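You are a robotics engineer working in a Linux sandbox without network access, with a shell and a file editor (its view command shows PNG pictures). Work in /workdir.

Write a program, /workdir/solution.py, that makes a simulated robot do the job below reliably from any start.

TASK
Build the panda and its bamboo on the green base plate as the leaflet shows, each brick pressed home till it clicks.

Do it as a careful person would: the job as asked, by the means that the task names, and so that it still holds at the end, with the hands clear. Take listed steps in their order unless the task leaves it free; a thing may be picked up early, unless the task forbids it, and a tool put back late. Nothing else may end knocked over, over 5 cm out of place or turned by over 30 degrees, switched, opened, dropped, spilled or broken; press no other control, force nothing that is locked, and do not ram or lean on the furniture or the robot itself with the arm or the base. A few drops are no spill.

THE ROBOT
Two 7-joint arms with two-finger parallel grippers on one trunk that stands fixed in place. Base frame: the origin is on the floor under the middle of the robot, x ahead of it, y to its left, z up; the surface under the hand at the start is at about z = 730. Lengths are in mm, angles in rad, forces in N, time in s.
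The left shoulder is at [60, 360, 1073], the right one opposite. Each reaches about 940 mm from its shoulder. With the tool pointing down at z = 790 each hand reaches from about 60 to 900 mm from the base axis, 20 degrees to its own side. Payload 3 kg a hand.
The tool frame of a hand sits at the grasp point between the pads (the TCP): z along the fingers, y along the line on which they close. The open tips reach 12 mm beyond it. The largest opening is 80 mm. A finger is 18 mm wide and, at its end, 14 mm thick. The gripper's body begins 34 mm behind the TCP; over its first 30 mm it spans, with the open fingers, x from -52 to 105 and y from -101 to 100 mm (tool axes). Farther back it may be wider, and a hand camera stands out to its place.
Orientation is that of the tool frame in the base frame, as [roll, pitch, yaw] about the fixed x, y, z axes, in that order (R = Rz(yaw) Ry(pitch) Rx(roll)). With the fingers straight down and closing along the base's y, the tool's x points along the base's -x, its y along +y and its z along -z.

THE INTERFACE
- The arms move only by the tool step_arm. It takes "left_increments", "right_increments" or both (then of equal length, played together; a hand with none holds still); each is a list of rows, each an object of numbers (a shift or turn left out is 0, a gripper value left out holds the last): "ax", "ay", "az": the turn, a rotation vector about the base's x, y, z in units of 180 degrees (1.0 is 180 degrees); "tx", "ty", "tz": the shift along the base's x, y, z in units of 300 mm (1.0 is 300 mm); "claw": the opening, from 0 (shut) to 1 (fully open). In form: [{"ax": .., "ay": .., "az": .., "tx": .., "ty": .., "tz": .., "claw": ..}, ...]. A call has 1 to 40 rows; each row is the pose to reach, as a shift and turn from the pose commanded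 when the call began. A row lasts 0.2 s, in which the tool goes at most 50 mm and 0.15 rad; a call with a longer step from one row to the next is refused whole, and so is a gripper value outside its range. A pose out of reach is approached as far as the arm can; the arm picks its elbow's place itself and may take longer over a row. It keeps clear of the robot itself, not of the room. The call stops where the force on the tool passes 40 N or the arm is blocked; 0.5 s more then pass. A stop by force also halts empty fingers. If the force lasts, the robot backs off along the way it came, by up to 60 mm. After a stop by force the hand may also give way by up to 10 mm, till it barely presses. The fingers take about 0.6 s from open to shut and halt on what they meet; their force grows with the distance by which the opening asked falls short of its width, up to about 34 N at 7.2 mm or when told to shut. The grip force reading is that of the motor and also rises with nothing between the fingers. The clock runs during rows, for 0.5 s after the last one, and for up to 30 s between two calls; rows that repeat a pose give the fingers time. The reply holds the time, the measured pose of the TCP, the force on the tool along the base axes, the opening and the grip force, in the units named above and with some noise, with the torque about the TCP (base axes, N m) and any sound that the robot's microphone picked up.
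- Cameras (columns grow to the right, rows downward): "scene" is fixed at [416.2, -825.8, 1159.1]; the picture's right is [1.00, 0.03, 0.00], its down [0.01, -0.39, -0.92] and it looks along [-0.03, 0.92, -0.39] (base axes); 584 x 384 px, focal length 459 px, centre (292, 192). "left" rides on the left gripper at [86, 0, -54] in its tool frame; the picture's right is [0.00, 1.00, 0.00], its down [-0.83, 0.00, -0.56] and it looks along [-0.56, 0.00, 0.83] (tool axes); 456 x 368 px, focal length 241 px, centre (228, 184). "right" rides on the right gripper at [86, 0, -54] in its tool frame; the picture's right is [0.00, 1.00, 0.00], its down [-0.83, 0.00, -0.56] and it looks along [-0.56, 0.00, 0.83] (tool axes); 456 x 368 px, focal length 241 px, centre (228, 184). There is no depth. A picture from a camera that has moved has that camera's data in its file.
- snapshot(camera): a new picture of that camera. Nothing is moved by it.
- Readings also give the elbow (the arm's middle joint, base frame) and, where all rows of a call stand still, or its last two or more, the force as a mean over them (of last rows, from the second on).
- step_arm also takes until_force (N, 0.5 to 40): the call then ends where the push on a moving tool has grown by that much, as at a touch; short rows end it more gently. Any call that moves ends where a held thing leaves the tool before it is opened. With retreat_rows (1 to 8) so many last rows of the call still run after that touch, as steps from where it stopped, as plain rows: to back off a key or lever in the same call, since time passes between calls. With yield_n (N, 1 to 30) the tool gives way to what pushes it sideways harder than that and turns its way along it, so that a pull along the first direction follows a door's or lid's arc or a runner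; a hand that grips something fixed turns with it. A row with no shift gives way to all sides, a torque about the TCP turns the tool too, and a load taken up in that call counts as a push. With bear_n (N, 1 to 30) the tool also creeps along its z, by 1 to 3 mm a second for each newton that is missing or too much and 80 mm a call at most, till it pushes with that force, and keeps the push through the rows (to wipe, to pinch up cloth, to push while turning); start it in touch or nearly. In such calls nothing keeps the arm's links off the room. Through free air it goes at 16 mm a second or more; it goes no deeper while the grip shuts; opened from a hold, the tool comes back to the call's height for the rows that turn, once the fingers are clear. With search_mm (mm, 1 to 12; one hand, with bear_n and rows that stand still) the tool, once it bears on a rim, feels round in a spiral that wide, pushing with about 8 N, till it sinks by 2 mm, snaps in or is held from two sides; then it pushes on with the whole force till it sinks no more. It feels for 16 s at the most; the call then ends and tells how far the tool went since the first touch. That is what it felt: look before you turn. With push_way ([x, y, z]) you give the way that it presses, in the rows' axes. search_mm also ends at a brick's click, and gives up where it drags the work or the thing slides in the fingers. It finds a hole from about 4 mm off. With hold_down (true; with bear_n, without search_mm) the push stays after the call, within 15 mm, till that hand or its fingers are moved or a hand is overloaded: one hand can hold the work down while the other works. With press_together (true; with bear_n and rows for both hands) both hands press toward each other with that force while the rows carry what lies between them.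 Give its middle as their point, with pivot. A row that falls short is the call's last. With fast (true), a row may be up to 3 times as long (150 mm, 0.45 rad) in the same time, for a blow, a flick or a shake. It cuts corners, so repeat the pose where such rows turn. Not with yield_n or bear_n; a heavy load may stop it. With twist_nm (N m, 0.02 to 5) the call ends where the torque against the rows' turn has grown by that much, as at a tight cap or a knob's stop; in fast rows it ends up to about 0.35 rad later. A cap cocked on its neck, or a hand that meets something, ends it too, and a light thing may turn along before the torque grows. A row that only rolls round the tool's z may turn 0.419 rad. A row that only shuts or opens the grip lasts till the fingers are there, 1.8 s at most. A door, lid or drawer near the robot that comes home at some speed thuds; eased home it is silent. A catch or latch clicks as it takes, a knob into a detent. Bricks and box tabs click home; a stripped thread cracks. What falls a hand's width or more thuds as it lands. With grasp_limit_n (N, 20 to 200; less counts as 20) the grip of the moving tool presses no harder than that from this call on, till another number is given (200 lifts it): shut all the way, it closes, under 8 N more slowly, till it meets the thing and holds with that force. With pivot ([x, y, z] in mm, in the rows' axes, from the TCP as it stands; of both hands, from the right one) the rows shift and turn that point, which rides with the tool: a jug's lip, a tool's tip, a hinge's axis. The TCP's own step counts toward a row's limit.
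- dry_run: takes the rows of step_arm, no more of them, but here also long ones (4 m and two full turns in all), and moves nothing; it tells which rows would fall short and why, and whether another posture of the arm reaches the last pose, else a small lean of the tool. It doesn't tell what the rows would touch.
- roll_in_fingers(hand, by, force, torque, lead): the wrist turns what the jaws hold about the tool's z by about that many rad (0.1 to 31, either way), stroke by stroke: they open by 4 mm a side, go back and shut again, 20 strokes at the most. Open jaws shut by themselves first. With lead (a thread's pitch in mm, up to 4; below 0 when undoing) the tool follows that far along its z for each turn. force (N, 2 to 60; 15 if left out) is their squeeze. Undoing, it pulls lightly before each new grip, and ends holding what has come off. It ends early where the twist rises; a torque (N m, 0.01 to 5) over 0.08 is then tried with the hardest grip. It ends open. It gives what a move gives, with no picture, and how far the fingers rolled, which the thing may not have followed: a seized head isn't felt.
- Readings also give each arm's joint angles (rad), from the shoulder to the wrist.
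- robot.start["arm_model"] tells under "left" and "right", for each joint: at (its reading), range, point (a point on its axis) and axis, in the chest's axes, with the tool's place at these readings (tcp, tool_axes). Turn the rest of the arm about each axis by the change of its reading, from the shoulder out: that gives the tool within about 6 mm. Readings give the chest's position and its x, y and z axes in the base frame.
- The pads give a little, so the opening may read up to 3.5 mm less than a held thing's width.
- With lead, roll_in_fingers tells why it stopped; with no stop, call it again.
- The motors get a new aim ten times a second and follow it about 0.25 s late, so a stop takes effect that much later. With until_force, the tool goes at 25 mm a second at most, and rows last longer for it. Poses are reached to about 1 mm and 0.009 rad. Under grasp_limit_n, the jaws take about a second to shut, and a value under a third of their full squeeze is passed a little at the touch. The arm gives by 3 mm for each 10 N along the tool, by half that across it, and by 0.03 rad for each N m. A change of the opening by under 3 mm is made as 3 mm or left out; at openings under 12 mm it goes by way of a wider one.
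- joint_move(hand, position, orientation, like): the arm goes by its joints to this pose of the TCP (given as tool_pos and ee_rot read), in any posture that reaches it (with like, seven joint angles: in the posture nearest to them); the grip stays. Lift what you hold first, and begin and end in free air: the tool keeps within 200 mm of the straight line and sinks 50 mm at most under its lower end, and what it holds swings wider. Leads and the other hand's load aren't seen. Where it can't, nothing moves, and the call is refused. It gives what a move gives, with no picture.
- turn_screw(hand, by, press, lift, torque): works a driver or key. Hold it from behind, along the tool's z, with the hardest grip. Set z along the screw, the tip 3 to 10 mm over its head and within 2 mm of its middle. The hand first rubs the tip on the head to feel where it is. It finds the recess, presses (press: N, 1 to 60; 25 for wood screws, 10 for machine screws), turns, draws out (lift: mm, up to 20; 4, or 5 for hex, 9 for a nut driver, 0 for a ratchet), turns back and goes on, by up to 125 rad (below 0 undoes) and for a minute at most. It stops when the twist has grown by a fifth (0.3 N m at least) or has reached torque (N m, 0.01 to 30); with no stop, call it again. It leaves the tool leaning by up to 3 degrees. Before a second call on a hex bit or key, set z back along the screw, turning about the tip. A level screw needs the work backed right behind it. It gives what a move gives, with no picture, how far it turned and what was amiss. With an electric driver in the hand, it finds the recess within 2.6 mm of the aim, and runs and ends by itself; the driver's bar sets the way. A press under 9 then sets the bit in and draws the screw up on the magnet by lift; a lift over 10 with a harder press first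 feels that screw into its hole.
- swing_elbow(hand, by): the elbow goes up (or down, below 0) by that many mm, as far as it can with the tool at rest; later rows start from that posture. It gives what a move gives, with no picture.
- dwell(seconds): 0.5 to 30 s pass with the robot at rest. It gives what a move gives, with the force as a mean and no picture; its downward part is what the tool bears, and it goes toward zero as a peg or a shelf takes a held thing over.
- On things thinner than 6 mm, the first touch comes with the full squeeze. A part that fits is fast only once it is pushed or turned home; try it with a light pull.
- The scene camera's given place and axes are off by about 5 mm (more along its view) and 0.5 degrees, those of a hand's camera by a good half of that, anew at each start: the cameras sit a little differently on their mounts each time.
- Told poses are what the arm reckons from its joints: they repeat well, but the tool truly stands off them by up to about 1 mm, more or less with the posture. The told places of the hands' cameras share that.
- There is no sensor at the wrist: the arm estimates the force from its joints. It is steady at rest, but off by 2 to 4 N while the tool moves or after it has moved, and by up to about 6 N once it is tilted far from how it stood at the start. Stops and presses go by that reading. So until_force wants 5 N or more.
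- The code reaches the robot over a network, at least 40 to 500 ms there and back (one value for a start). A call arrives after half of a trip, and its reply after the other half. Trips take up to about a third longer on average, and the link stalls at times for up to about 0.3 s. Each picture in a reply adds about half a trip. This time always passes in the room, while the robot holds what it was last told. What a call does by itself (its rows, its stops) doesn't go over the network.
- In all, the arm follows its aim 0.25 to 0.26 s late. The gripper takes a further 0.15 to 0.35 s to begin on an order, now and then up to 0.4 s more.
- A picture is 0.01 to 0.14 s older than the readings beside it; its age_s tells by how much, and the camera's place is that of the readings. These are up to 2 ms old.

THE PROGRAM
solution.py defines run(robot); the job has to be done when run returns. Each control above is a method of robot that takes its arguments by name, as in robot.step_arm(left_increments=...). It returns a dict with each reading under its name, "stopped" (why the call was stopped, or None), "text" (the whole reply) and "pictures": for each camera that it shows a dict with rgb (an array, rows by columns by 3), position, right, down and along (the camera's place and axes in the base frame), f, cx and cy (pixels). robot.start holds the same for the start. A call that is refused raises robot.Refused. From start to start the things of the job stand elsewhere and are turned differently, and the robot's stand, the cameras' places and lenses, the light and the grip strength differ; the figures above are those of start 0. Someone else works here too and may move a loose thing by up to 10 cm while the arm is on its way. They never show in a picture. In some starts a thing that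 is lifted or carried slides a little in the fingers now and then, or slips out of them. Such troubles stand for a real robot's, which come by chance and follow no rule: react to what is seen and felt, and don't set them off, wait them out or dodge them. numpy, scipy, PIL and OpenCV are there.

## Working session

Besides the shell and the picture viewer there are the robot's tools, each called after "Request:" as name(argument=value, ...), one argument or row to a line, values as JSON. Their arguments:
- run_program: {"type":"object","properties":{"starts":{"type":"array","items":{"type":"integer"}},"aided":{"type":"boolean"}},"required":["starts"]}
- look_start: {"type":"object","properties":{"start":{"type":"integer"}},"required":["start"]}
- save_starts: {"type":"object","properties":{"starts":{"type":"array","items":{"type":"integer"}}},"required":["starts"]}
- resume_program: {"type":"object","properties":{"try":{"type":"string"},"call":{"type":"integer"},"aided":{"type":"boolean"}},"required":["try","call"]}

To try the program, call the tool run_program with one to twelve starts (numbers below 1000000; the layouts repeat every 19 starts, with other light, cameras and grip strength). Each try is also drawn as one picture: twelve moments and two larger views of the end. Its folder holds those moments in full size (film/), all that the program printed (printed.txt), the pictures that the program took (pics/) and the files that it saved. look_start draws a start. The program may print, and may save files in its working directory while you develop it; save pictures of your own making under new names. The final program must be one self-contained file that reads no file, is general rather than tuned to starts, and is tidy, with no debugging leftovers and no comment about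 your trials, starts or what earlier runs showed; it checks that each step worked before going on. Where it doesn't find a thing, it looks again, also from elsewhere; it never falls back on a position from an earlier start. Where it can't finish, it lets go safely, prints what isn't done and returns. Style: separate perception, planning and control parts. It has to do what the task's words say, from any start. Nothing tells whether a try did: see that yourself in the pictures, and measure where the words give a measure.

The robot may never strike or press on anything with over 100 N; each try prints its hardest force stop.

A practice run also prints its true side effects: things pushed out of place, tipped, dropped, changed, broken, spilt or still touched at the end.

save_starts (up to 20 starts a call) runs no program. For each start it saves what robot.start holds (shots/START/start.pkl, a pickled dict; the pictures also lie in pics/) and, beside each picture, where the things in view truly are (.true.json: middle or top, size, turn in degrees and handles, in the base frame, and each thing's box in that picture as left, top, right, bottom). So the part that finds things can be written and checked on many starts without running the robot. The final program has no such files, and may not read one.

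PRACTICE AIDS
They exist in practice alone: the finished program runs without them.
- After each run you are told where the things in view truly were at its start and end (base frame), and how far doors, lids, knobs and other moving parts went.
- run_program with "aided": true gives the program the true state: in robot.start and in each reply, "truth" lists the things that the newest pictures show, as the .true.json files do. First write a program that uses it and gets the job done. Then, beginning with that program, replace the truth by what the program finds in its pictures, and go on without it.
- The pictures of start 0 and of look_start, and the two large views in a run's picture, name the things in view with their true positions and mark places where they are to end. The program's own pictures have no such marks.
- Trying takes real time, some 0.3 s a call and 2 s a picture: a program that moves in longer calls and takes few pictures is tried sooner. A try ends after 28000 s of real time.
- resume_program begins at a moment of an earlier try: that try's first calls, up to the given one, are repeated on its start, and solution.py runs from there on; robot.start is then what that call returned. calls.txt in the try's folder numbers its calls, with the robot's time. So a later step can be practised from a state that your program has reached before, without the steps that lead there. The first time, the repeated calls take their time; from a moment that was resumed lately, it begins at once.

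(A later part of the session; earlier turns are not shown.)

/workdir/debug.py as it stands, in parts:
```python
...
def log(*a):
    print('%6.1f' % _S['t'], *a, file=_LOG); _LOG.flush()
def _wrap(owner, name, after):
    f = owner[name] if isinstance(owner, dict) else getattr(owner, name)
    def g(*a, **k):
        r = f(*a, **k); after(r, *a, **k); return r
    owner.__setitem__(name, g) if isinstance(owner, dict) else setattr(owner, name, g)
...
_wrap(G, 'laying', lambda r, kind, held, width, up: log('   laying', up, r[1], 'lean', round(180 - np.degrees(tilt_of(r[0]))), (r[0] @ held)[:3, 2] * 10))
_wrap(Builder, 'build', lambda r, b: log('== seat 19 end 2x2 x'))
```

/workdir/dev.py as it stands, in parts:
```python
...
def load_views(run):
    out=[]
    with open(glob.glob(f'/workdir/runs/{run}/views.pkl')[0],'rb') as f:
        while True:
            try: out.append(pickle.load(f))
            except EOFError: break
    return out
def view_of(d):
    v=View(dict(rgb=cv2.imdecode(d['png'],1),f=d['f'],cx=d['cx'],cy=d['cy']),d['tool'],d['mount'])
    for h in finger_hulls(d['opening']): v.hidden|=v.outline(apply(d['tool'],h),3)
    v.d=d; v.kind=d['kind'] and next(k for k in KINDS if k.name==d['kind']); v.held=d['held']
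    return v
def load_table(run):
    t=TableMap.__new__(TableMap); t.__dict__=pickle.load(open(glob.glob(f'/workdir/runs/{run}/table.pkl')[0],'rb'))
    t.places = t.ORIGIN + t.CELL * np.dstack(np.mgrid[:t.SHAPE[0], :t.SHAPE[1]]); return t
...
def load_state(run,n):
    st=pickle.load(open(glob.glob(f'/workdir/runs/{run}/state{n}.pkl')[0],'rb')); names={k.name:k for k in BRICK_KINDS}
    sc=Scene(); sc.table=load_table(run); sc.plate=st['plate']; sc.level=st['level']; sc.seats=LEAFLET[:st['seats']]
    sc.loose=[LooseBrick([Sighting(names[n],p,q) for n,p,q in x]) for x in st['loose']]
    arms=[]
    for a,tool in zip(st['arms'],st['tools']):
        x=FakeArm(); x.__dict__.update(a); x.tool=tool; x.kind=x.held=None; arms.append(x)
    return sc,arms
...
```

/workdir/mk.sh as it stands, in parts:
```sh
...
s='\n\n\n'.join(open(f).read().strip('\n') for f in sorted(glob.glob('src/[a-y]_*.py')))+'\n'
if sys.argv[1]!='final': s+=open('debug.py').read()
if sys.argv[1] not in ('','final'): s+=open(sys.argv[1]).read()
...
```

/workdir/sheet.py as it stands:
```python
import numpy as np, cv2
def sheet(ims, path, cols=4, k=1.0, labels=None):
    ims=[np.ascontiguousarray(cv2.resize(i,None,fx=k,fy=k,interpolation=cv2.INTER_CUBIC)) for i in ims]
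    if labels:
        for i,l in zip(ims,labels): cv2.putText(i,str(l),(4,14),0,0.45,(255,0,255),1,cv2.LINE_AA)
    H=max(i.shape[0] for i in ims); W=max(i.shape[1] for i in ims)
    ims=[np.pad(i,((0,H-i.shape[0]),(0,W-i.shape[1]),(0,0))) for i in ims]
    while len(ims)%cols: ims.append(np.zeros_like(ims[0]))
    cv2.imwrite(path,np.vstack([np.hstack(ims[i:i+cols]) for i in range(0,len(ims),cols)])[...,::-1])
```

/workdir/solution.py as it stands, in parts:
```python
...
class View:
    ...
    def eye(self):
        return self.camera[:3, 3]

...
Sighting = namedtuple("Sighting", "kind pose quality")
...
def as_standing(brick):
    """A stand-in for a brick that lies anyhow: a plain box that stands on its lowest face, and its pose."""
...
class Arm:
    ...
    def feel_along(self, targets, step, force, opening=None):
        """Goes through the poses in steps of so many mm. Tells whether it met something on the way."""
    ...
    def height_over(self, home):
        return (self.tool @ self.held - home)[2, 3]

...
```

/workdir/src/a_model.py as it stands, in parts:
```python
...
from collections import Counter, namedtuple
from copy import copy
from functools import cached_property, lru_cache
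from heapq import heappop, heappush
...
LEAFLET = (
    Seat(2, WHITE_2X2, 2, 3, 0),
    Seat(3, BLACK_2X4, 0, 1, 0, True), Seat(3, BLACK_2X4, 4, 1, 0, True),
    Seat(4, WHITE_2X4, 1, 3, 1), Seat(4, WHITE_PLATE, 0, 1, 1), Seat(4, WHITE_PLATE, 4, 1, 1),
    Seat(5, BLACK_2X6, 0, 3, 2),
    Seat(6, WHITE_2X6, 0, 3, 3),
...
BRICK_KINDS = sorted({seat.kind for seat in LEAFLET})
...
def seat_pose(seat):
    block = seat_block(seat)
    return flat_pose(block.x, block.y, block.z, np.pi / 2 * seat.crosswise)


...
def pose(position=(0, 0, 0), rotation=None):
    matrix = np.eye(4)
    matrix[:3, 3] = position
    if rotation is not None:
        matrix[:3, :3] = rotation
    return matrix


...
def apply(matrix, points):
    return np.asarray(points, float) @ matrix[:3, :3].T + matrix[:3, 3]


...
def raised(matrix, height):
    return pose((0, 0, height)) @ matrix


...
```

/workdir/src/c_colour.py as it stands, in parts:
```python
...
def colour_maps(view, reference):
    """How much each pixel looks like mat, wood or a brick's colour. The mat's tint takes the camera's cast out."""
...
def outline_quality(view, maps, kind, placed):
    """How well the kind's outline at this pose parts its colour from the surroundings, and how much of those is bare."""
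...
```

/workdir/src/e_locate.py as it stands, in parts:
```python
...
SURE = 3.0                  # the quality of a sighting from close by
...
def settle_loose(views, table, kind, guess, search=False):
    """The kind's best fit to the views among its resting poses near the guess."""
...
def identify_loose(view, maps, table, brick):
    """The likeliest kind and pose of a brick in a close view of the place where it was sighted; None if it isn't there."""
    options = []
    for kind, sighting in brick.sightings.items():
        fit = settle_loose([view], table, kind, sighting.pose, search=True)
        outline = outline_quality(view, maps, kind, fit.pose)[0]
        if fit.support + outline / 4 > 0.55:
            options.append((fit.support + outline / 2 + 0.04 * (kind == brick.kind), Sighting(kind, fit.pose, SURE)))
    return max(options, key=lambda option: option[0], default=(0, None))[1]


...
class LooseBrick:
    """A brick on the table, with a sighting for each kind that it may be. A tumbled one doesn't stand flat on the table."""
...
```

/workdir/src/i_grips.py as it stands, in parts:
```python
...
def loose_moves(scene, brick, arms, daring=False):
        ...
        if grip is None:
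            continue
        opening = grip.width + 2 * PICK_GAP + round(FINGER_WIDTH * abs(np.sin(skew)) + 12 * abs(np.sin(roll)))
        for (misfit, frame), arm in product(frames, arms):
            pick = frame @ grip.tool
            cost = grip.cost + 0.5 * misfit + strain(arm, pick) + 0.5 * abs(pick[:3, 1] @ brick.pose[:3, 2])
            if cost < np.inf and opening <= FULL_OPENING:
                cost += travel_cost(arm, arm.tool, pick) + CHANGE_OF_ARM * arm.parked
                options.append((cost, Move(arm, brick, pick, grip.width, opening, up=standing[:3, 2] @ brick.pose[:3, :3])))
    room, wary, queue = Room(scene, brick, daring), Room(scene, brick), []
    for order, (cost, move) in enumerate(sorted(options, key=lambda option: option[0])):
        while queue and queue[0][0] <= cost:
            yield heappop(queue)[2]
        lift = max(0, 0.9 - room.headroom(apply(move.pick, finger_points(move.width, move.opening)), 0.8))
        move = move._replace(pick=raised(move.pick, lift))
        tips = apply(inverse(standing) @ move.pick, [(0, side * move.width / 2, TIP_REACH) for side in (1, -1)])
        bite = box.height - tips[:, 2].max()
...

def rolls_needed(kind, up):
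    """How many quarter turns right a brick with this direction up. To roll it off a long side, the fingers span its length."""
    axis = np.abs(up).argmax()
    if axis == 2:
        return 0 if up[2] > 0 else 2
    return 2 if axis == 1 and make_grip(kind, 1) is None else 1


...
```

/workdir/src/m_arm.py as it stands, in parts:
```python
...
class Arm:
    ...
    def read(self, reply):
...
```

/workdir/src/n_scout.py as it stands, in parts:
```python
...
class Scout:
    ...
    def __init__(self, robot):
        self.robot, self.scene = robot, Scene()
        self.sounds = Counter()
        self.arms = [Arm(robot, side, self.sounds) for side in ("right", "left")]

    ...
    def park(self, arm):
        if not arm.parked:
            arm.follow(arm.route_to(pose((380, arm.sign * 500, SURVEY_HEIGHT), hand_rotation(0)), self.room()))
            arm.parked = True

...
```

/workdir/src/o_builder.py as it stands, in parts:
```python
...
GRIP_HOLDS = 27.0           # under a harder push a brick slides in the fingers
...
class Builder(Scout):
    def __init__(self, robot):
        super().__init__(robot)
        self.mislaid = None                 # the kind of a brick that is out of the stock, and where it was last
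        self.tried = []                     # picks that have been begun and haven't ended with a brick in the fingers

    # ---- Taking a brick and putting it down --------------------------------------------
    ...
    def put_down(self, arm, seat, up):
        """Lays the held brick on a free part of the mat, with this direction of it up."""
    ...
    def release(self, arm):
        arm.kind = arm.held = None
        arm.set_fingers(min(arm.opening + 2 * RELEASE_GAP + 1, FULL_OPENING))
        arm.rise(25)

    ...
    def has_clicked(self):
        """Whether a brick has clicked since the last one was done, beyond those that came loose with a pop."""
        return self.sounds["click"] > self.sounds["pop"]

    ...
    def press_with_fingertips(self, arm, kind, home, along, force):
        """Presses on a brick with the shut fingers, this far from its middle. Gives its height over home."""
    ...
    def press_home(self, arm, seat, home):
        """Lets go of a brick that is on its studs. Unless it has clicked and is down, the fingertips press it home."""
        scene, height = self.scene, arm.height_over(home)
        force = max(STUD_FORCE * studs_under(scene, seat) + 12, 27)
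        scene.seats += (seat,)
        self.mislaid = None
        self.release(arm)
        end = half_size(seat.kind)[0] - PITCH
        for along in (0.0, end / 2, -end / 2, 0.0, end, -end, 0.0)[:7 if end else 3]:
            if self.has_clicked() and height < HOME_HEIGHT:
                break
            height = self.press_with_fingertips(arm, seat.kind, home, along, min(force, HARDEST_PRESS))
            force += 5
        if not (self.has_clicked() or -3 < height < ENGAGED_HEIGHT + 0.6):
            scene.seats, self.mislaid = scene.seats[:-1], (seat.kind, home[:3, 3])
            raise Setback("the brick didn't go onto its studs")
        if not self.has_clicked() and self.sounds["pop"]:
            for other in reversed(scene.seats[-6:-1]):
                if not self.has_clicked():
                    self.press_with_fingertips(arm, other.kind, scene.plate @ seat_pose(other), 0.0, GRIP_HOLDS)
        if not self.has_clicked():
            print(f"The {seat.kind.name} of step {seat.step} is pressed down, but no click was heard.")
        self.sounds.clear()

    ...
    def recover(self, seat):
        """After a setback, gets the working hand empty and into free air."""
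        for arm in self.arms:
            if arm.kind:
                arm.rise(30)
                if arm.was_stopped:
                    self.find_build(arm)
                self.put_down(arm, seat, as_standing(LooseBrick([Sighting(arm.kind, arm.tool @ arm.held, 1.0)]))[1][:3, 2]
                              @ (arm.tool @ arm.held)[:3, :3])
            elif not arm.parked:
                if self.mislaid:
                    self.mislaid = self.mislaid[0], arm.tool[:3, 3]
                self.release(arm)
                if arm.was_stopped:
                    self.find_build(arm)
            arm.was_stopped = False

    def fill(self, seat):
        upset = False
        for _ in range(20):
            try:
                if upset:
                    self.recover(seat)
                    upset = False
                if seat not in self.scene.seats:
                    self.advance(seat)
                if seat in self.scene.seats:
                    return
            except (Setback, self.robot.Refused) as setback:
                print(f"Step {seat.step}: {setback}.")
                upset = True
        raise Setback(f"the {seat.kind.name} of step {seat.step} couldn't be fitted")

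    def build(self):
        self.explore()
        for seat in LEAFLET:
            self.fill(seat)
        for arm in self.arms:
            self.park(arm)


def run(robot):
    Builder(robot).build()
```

```bash
cd /workdir && cat > t2.py <<'EOF'
exec(open('dev.py').read())
import re
names={k.name:k for k in BRICK_KINDS}
res=[]
for run in ['023_start%d'%i for i in (5,7,8,9,10,11,12,13,14,16)]:
    try: vs=load_views(run)
    except Exception as e: continue
    table=load_table(run)
    for d in vs:
        if d['by']!='approach': continue
        try: sc,arms=load_state(run,d['seats'])
        except Exception: continue
        v=view_of(d); maps=colour_maps(v,d['tint'])
        tip=apply(d['tool'],(0,0,0))
        if not sc.loose: continue
        b=min(sc.loose,key=lambda b:np.linalg.norm(b.pose[:2,3]-tip[:2]))
        if np.linalg.norm(b.pose[:2,3]-tip[:2])>40: continue
        out=[]
        for kind,s in b.sightings.items():
            fit=settle_loose([v],table,kind,s.pose,search=True); o=outline_quality(v,maps,kind,fit.pose)[0]
            out.append((round(fit.support+o/2,2),kind.name,round(fit.support,2),round(o,2),round(fit.support+o/4,2)))
        out.sort(reverse=True)
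        res.append(out[0][4])
        if out[0][4]<0.75 or out[0][1]!=b.kind.name or (len(out)>1 and out[0][0]-out[1][0]<0.2): print(run,d['n'],b.kind.name,out[:2])
print(np.sort(res)[:20],len(res))
EOF
python3 t2.py
```

```text
023_start5 16 black 2x4 brick [(np.float64(1.02), 'black 2x4 brick', np.float64(0.67), np.float32(0.69), np.float64(0.84)), (np.float64(0.85), 'black 2x2 brick', np.float64(0.6), np.float32(0.51), np.float64(0.72))]
023_start5 32 black 2x6 brick [(np.float64(1.18), 'black 2x6 brick', np.float64(0.74), np.float32(0.87), np.float64(0.96)), (np.float64(1.08), 'black 2x4 brick', np.float64(0.71), np.float32(0.75), np.float64(0.9))]
023_start5 34 white 2x6 brick [(np.float64(1.26), 'white 2x6 brick', np.float64(0.79), np.float32(0.95), np.float64(1.02)), (np.float64(1.17), 'white 2x4 brick', np.float64(0.74), np.float32(0.85), np.float64(0.95))]
023_start8 32 black 2x6 brick [(np.float64(1.17), 'black 2x6 brick', np.float64(0.72), np.float32(0.9), np.float64(0.94)), (np.float64(1.07), 'black 2x4 brick', np.float64(0.7), np.float32(0.75), np.float64(0.89))]
023_start8 47 white 2x6 brick [(np.float64(1.27), 'white 2x6 brick', np.float64(0.79), np.float32(0.97), np.float64(1.03)), (np.float64(1.19), 'white 2x4 brick', np.float64(0.77), np.float32(0.84), np.float64(0.98))]
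023_start9 19 black 2x4 brick [(np.float64(1.18), 'black 2x4 brick', np.float64(0.75), np.float32(0.85), np.float64(0.97)), (np.float64(1.03), 'black 2x2 brick', np.float64(0.63), np.float32(0.8), np.float64(0.83))]
023_start9 21 white 2x4 brick [(np.float64(1.19), 'white 2x4 brick', np.float64(0.76), np.float32(0.86), np.float64(0.98)), (np.float64(1.0), 'white 2x2 brick', np.float64(0.68), np.float32(0.65), np.float64(0.84))]
023_start9 30 black 2x6 brick [(np.float64(1.12), 'black 2x6 brick', np.float64(0.63), np.float32(0.97), np.float64(0.88)), (np.float64(1.03), 'black 2x4 brick', np.float64(0.6), np.float32(0.85), np.float64(0.81))]
023_start9 32 white 2x6 brick [(np.float64(1.26), 'white 2x6 brick', np.float64(0.76), np.float32(1.0), np.float64(1.01)), (np.float64(1.06), 'white 2x4 brick', np.float64(0.63), np.float32(0.86), np.float64(0.85))]
023_start9 48 white 2x6 brick [(np.float64(1.33), 'white 2x6 brick', np.float64(0.84), np.float32(0.96), np.float64(1.09)), (np.float64(1.16), 'white 2x2 brick', np.float64(0.77), np.float32(0.78), np.float64(0.96))]
023_start9 51 black 2x2 brick [(np.float64(1.29), 'black 2x2 brick', np.float64(0.8), np.float32(0.98), np.float64(1.04)), (np.float64(1.13), 'black 1x2 brick', np.float64(0.76), np.float32(0.73), np.float64(0.94))]
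023_start10 36 black 2x6 brick [(np.float64(1.12), 'black 2x6 brick', np.float64(0.68), np.float32(0.87), np.float64(0.9)), (np.float64(1.02), 'black 2x4 brick', np.float64(0.65), np.float32(0.73), np.float64(0.84))]
023_start11 29 white 2x4 brick [(np.float64(1.15), 'white 2x4 brick', np.float64(0.74), np.float32(0.81), np.float64(0.95)), (np.float64(0.95), 'white 2x2 brick', np.float64(0.65), np.float32(0.6), np.float64(0.8))]
023_start11 38 black 2x6 brick [(np.float64(1.17), 'black 2x6 brick', np.float64(0.68), np.float32(0.99), np.float64(0.93)), (np.float64(1.03), 'black 2x4 brick', np.float64(0.6), np.float32(0.85), np.float64(0.81))]
023_start11 40 white 2x6 brick [(np.float64(1.24), 'white 2x6 brick', np.float64(0.79), np.float32(0.89), np.float64(1.01)), (np.float64(1.14), 'white 2x4 brick', np.float64(0.76), np.float32(0.76), np.float64(0.95))]
023_start12 25 white 2x4 brick [(np.float64(0.82), 'white 2x4 brick', np.float64(0.44), np.float32(0.77), np.float64(0.63)), (np.float64(0.6), 'white 2x2 brick', np.float64(0.41), np.float32(0.37), np.float64(0.51))]
023_start12 43 black 2x6 brick [(np.float64(0.98), 'black 2x6 brick', np.float64(0.55), np.float32(0.87), np.float64(0.77)), (np.float64(0.84), 'black 1x2 brick', np.float64(0.56), np.float32(0.55), np.float64(0.7))]
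023_start13 20 black 2x4 brick [(np.float64(1.12), 'black 2x4 brick', np.float64(0.72), np.float32(0.8), np.float64(0.92)), (np.float64(0.95), 'black 2x2 brick', np.float64(0.66), np.float32(0.58), np.float64(0.8))]
023_start13 38 black 2x6 brick [(np.float64(1.19), 'black 2x6 brick', np.float64(0.78), np.float32(0.81), np.float64(0.99)), (np.float64(1.16), 'black 2x4 brick', np.float64(0.77), np.float32(0.77), np.float64(0.96))]
023_start13 60 black 2x2 brick [(np.float64(1.31), 'black 2x2 brick', np.float64(0.83), np.float32(0.96), np.float64(1.07)), (np.float64(1.12), 'black 1x2 brick', np.float64(0.77), np.float32(0.7), np.float64(0.95))]
023_start14 34 white 2x6 brick [(np.float64(1.23), 'white 2x6 brick', np.float64(0.79), np.float32(0.88), np.float64(1.01)), (np.float64(1.17), 'white 2x4 brick', np.float64(0.76), np.float32(0.82), np.float64(0.96))]
023_start14 38 white 2x2 brick [(np.float64(1.27), 'white 2x2 brick', np.float64(0.78), np.float32(0.99), np.float64(1.02)), (np.float64(1.1), 'white 1x2 brick', np.float64(0.73), np.float32(0.74), np.float64(0.92))]
023_start14 50 white 2x6 brick [(np.float64(1.3), 'white 2x6 brick', np.float64(0.83), np.float32(0.94), np.float64(1.07)), (np.float64(1.23), 'white 2x4 brick', np.float64(0.81), np.float32(0.85), np.float64(1.02))]
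023_start16 20 black 2x4 brick [(np.float64(1.03), 'black 2x4 brick', np.float64(0.78), np.float32(0.51), np.float64(0.9)), (np.float64(0.88), 'black 2x2 brick', np.float64(0.63), np.float32(0.49), np.float64(0.76))]
023_start16 34 black 2x6 brick [(np.float64(1.16), 'black 2x6 brick', np.float64(0.67), np.float32(0.99), np.float64(0.92)), (np.float64(1.05), 'black 2x4 brick', np.float64(0.62), np.float32(0.86), np.float64(0.83))]
023_start16 36 white 2x6 brick [(np.float64(1.24), 'white 2x6 brick', np.float64(0.81), np.float32(0.87), np.float64(1.02)), (np.float64(1.19), 'white 2x4 brick', np.float64(0.8), np.float32(0.79), np.float64(0.99))]
[0.63 0.76 0.77 0.84 0.84 0.85 0.85 0.87 0.88 0.88 0.88 0.89 0.89 0.9  0.9  0.9  0.92 0.92 0.92 0.92] 149
```

```bash
cd /workdir && python3 - <<'EOF'
import re
s=open('t2.py').read()
s=s.replace("round(fit.support+o/2,2),kind.name","round(fit.support+o/2+0.02*kind.length*kind.width,2),kind.name").replace("<0.2): print(run,d['n'],b.kind.name,out[:2])","<0.17): print(run,d['n'],b.kind.name,[(float(o[0]),o[1]) for o in out[:2]])")
s=s.replace("        res.append(out[0][4])","        res.append(out[0][4])\n        big=[o for o in out[1:] if names[o[1]].length*names[o[1]].width>names[out[0][1]].length*names[out[0][1]].width or names[o[1]].height!=names[out[0][1]].height]\n        if big and out[0][0]-big[0][0]<0.3: print('BIG',run,d['n'],out[0][:2],big[0][:2])")
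open('t2.py','w').write(s)
EOF
python3 t2.py
```

```text
023_start5 34 white 2x6 brick [(1.5, 'white 2x6 brick'), (1.33, 'white 2x4 brick')]
023_start8 47 white 2x6 brick [(1.51, 'white 2x6 brick'), (1.35, 'white 2x4 brick')]
023_start12 25 white 2x4 brick [(0.98, 'white 2x4 brick'), (0.68, 'white 2x2 brick')]
023_start13 38 black 2x6 brick [(1.43, 'black 2x6 brick'), (1.32, 'black 2x4 brick')]
023_start14 34 white 2x6 brick [(1.47, 'white 2x6 brick'), (1.33, 'white 2x4 brick')]
023_start14 50 white 2x6 brick [(1.54, 'white 2x6 brick'), (1.39, 'white 2x4 brick')]
023_start16 36 white 2x6 brick [(1.48, 'white 2x6 brick'), (1.35, 'white 2x4 brick')]
[0.63 0.76 0.77 0.84 0.84 0.85 0.85 0.87 0.88 0.88 0.88 0.89 0.89 0.9  0.9  0.9  0.92 0.92 0.92 0.92] 149
```

```bash
cd /workdir && python3 - <<'EOF'
def sub(f,a,b):
    s=open(f).read(); assert s.count(a)==1,(f,a,s.count(a)); open(f,'w').write(s.replace(a,b))
sub('src/e_locate.py','''    """The likeliest kind and pose of a brick in a close view of the place where it was sighted; None if it isn't there."""
''','''    """The likeliest kind and pose of a brick in a close view of the place where it was sighted; None if it isn't there.

    A small brick also fits a part of a larger one, so size counts.
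    """
''')
sub('src/e_locate.py','''            options.append((fit.support + outline / 2 + 0.04 * (kind == brick.kind), Sighting(kind, fit.pose, SURE)))''',
'''            score = fit.support + outline / 2 + 0.02 * kind.length * kind.width + 0.04 * (kind == brick.kind)
            options.append((score, Sighting(kind, fit.pose, SURE)))''')
f='src/o_builder.py'
sub(f,'''                self.put_down(arm, seat, as_standing(LooseBrick([Sighting(arm.kind, arm.tool @ arm.held, 1.0)]))[1][:3, 2]
                              @ (arm.tool @ arm.held)[:3, :3])
''','''                self.put_down(arm, seat, upper_face(arm.tool @ arm.held))
''')
sub('src/i_grips.py','''def rolls_needed(kind, up):''','''def upper_face(placed):
    """The direction, in a brick's own frame, of that face which looks up the most."""
    axis = np.abs(placed[2, :3]).argmax()
    return np.eye(3)[axis] * np.sign(placed[2, axis])


def rolls_needed(kind, up):''')
sub('src/i_grips.py','''up=standing[:3, 2] @ brick.pose[:3, :3])))''','''up=upper_face(brick.pose))))''')
sub(f,'''        if not self.has_clicked() and self.sounds["pop"]:
            for other in reversed(scene.seats[-6:-1]):
                if not self.has_clicked():
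                    self.press_with_fingertips(arm, other.kind, scene.plate @ seat_pose(other), 0.0, GRIP_HOLDS)
''','''        for other in reversed(scene.seats[-6:-1]):
            if self.sounds["pop"] and not self.has_clicked():
                self.press_with_fingertips(arm, other.kind, scene.plate @ seat_pose(other), 0.0, GRIP_HOLDS)
''')
sub(f,'''            except (Setback, self.robot.Refused) as setback:
                print(f"Step {seat.step}: {setback}.")''','''            except self.setbacks as setback:
                print(f"Step {seat.step}: {setback}.")''')
sub(f,'''        self.tried = []                     # picks that have been begun and haven't ended with a brick in the fingers
''','''        self.tried = []                     # picks that have been begun and haven't ended with a brick in the fingers
''')
sub('src/n_scout.py','''        self.sounds = Counter()
''','''        self.setbacks = (Setback, robot.Refused, np.linalg.LinAlgError)
        self.sounds = Counter()
''')
sub(f,'''            self.fill(seat)
        for arm in self.arms:
            self.park(arm)


def run(robot):
    Builder(robot).build()''','''            self.fill(seat)

    def withdraw(self):
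        """Lays down what a hand still holds, and takes both hands away from the work."""
        for arm in sorted(self.arms, key=lambda arm: arm.parked):
            if arm.kind:
                with suppress(*self.setbacks):
                    self.recover(LEAFLET[len(self.scene.seats)])
            if arm.kind:
                with suppress(*self.setbacks):
                    arm.feel_along([raised(arm.aim, -min(190, arm.height_over(self.scene.plate) + 10))], 5, 5)
                    self.release(arm)
            with suppress(*self.setbacks):
                self.park(arm)


def run(robot):
    builder = Builder(robot)
    try:
        builder.build()
    except Exception as trouble:
        print(f"Giving up: {trouble}.")
    builder.withdraw()
    for seat in LEAFLET[len(builder.scene.seats):]:
        print(f"Not done: the {seat.kind.name} of step {seat.step}.")''')
sub('src/a_model.py','from copy import copy\n','from contextlib import suppress\nfrom copy import copy\n')
s=open('debug.py').read()
s=s.replace("""_wrap(Builder, 'build', lambda r, b: log('== seat 19 end 2x2 x'))""","""_build0 = Builder.build
def _build1(b):
    try: _build0(b)
    except Exception:
        import traceback; log('CRASH', traceback.format_exc()); print(traceback.format_exc()[-600:]); raise
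    log('== seat 19 end 2x2 x')
Builder.build = _build1""")
open('debug.py','w').write(s)
EOF
./mk.sh; grep -n "chain" solution.py | head -3; python3 -m pyflakes --version
```

```text
12:from itertools import chain, islice, product
python3.13: No module named pyflakes
```

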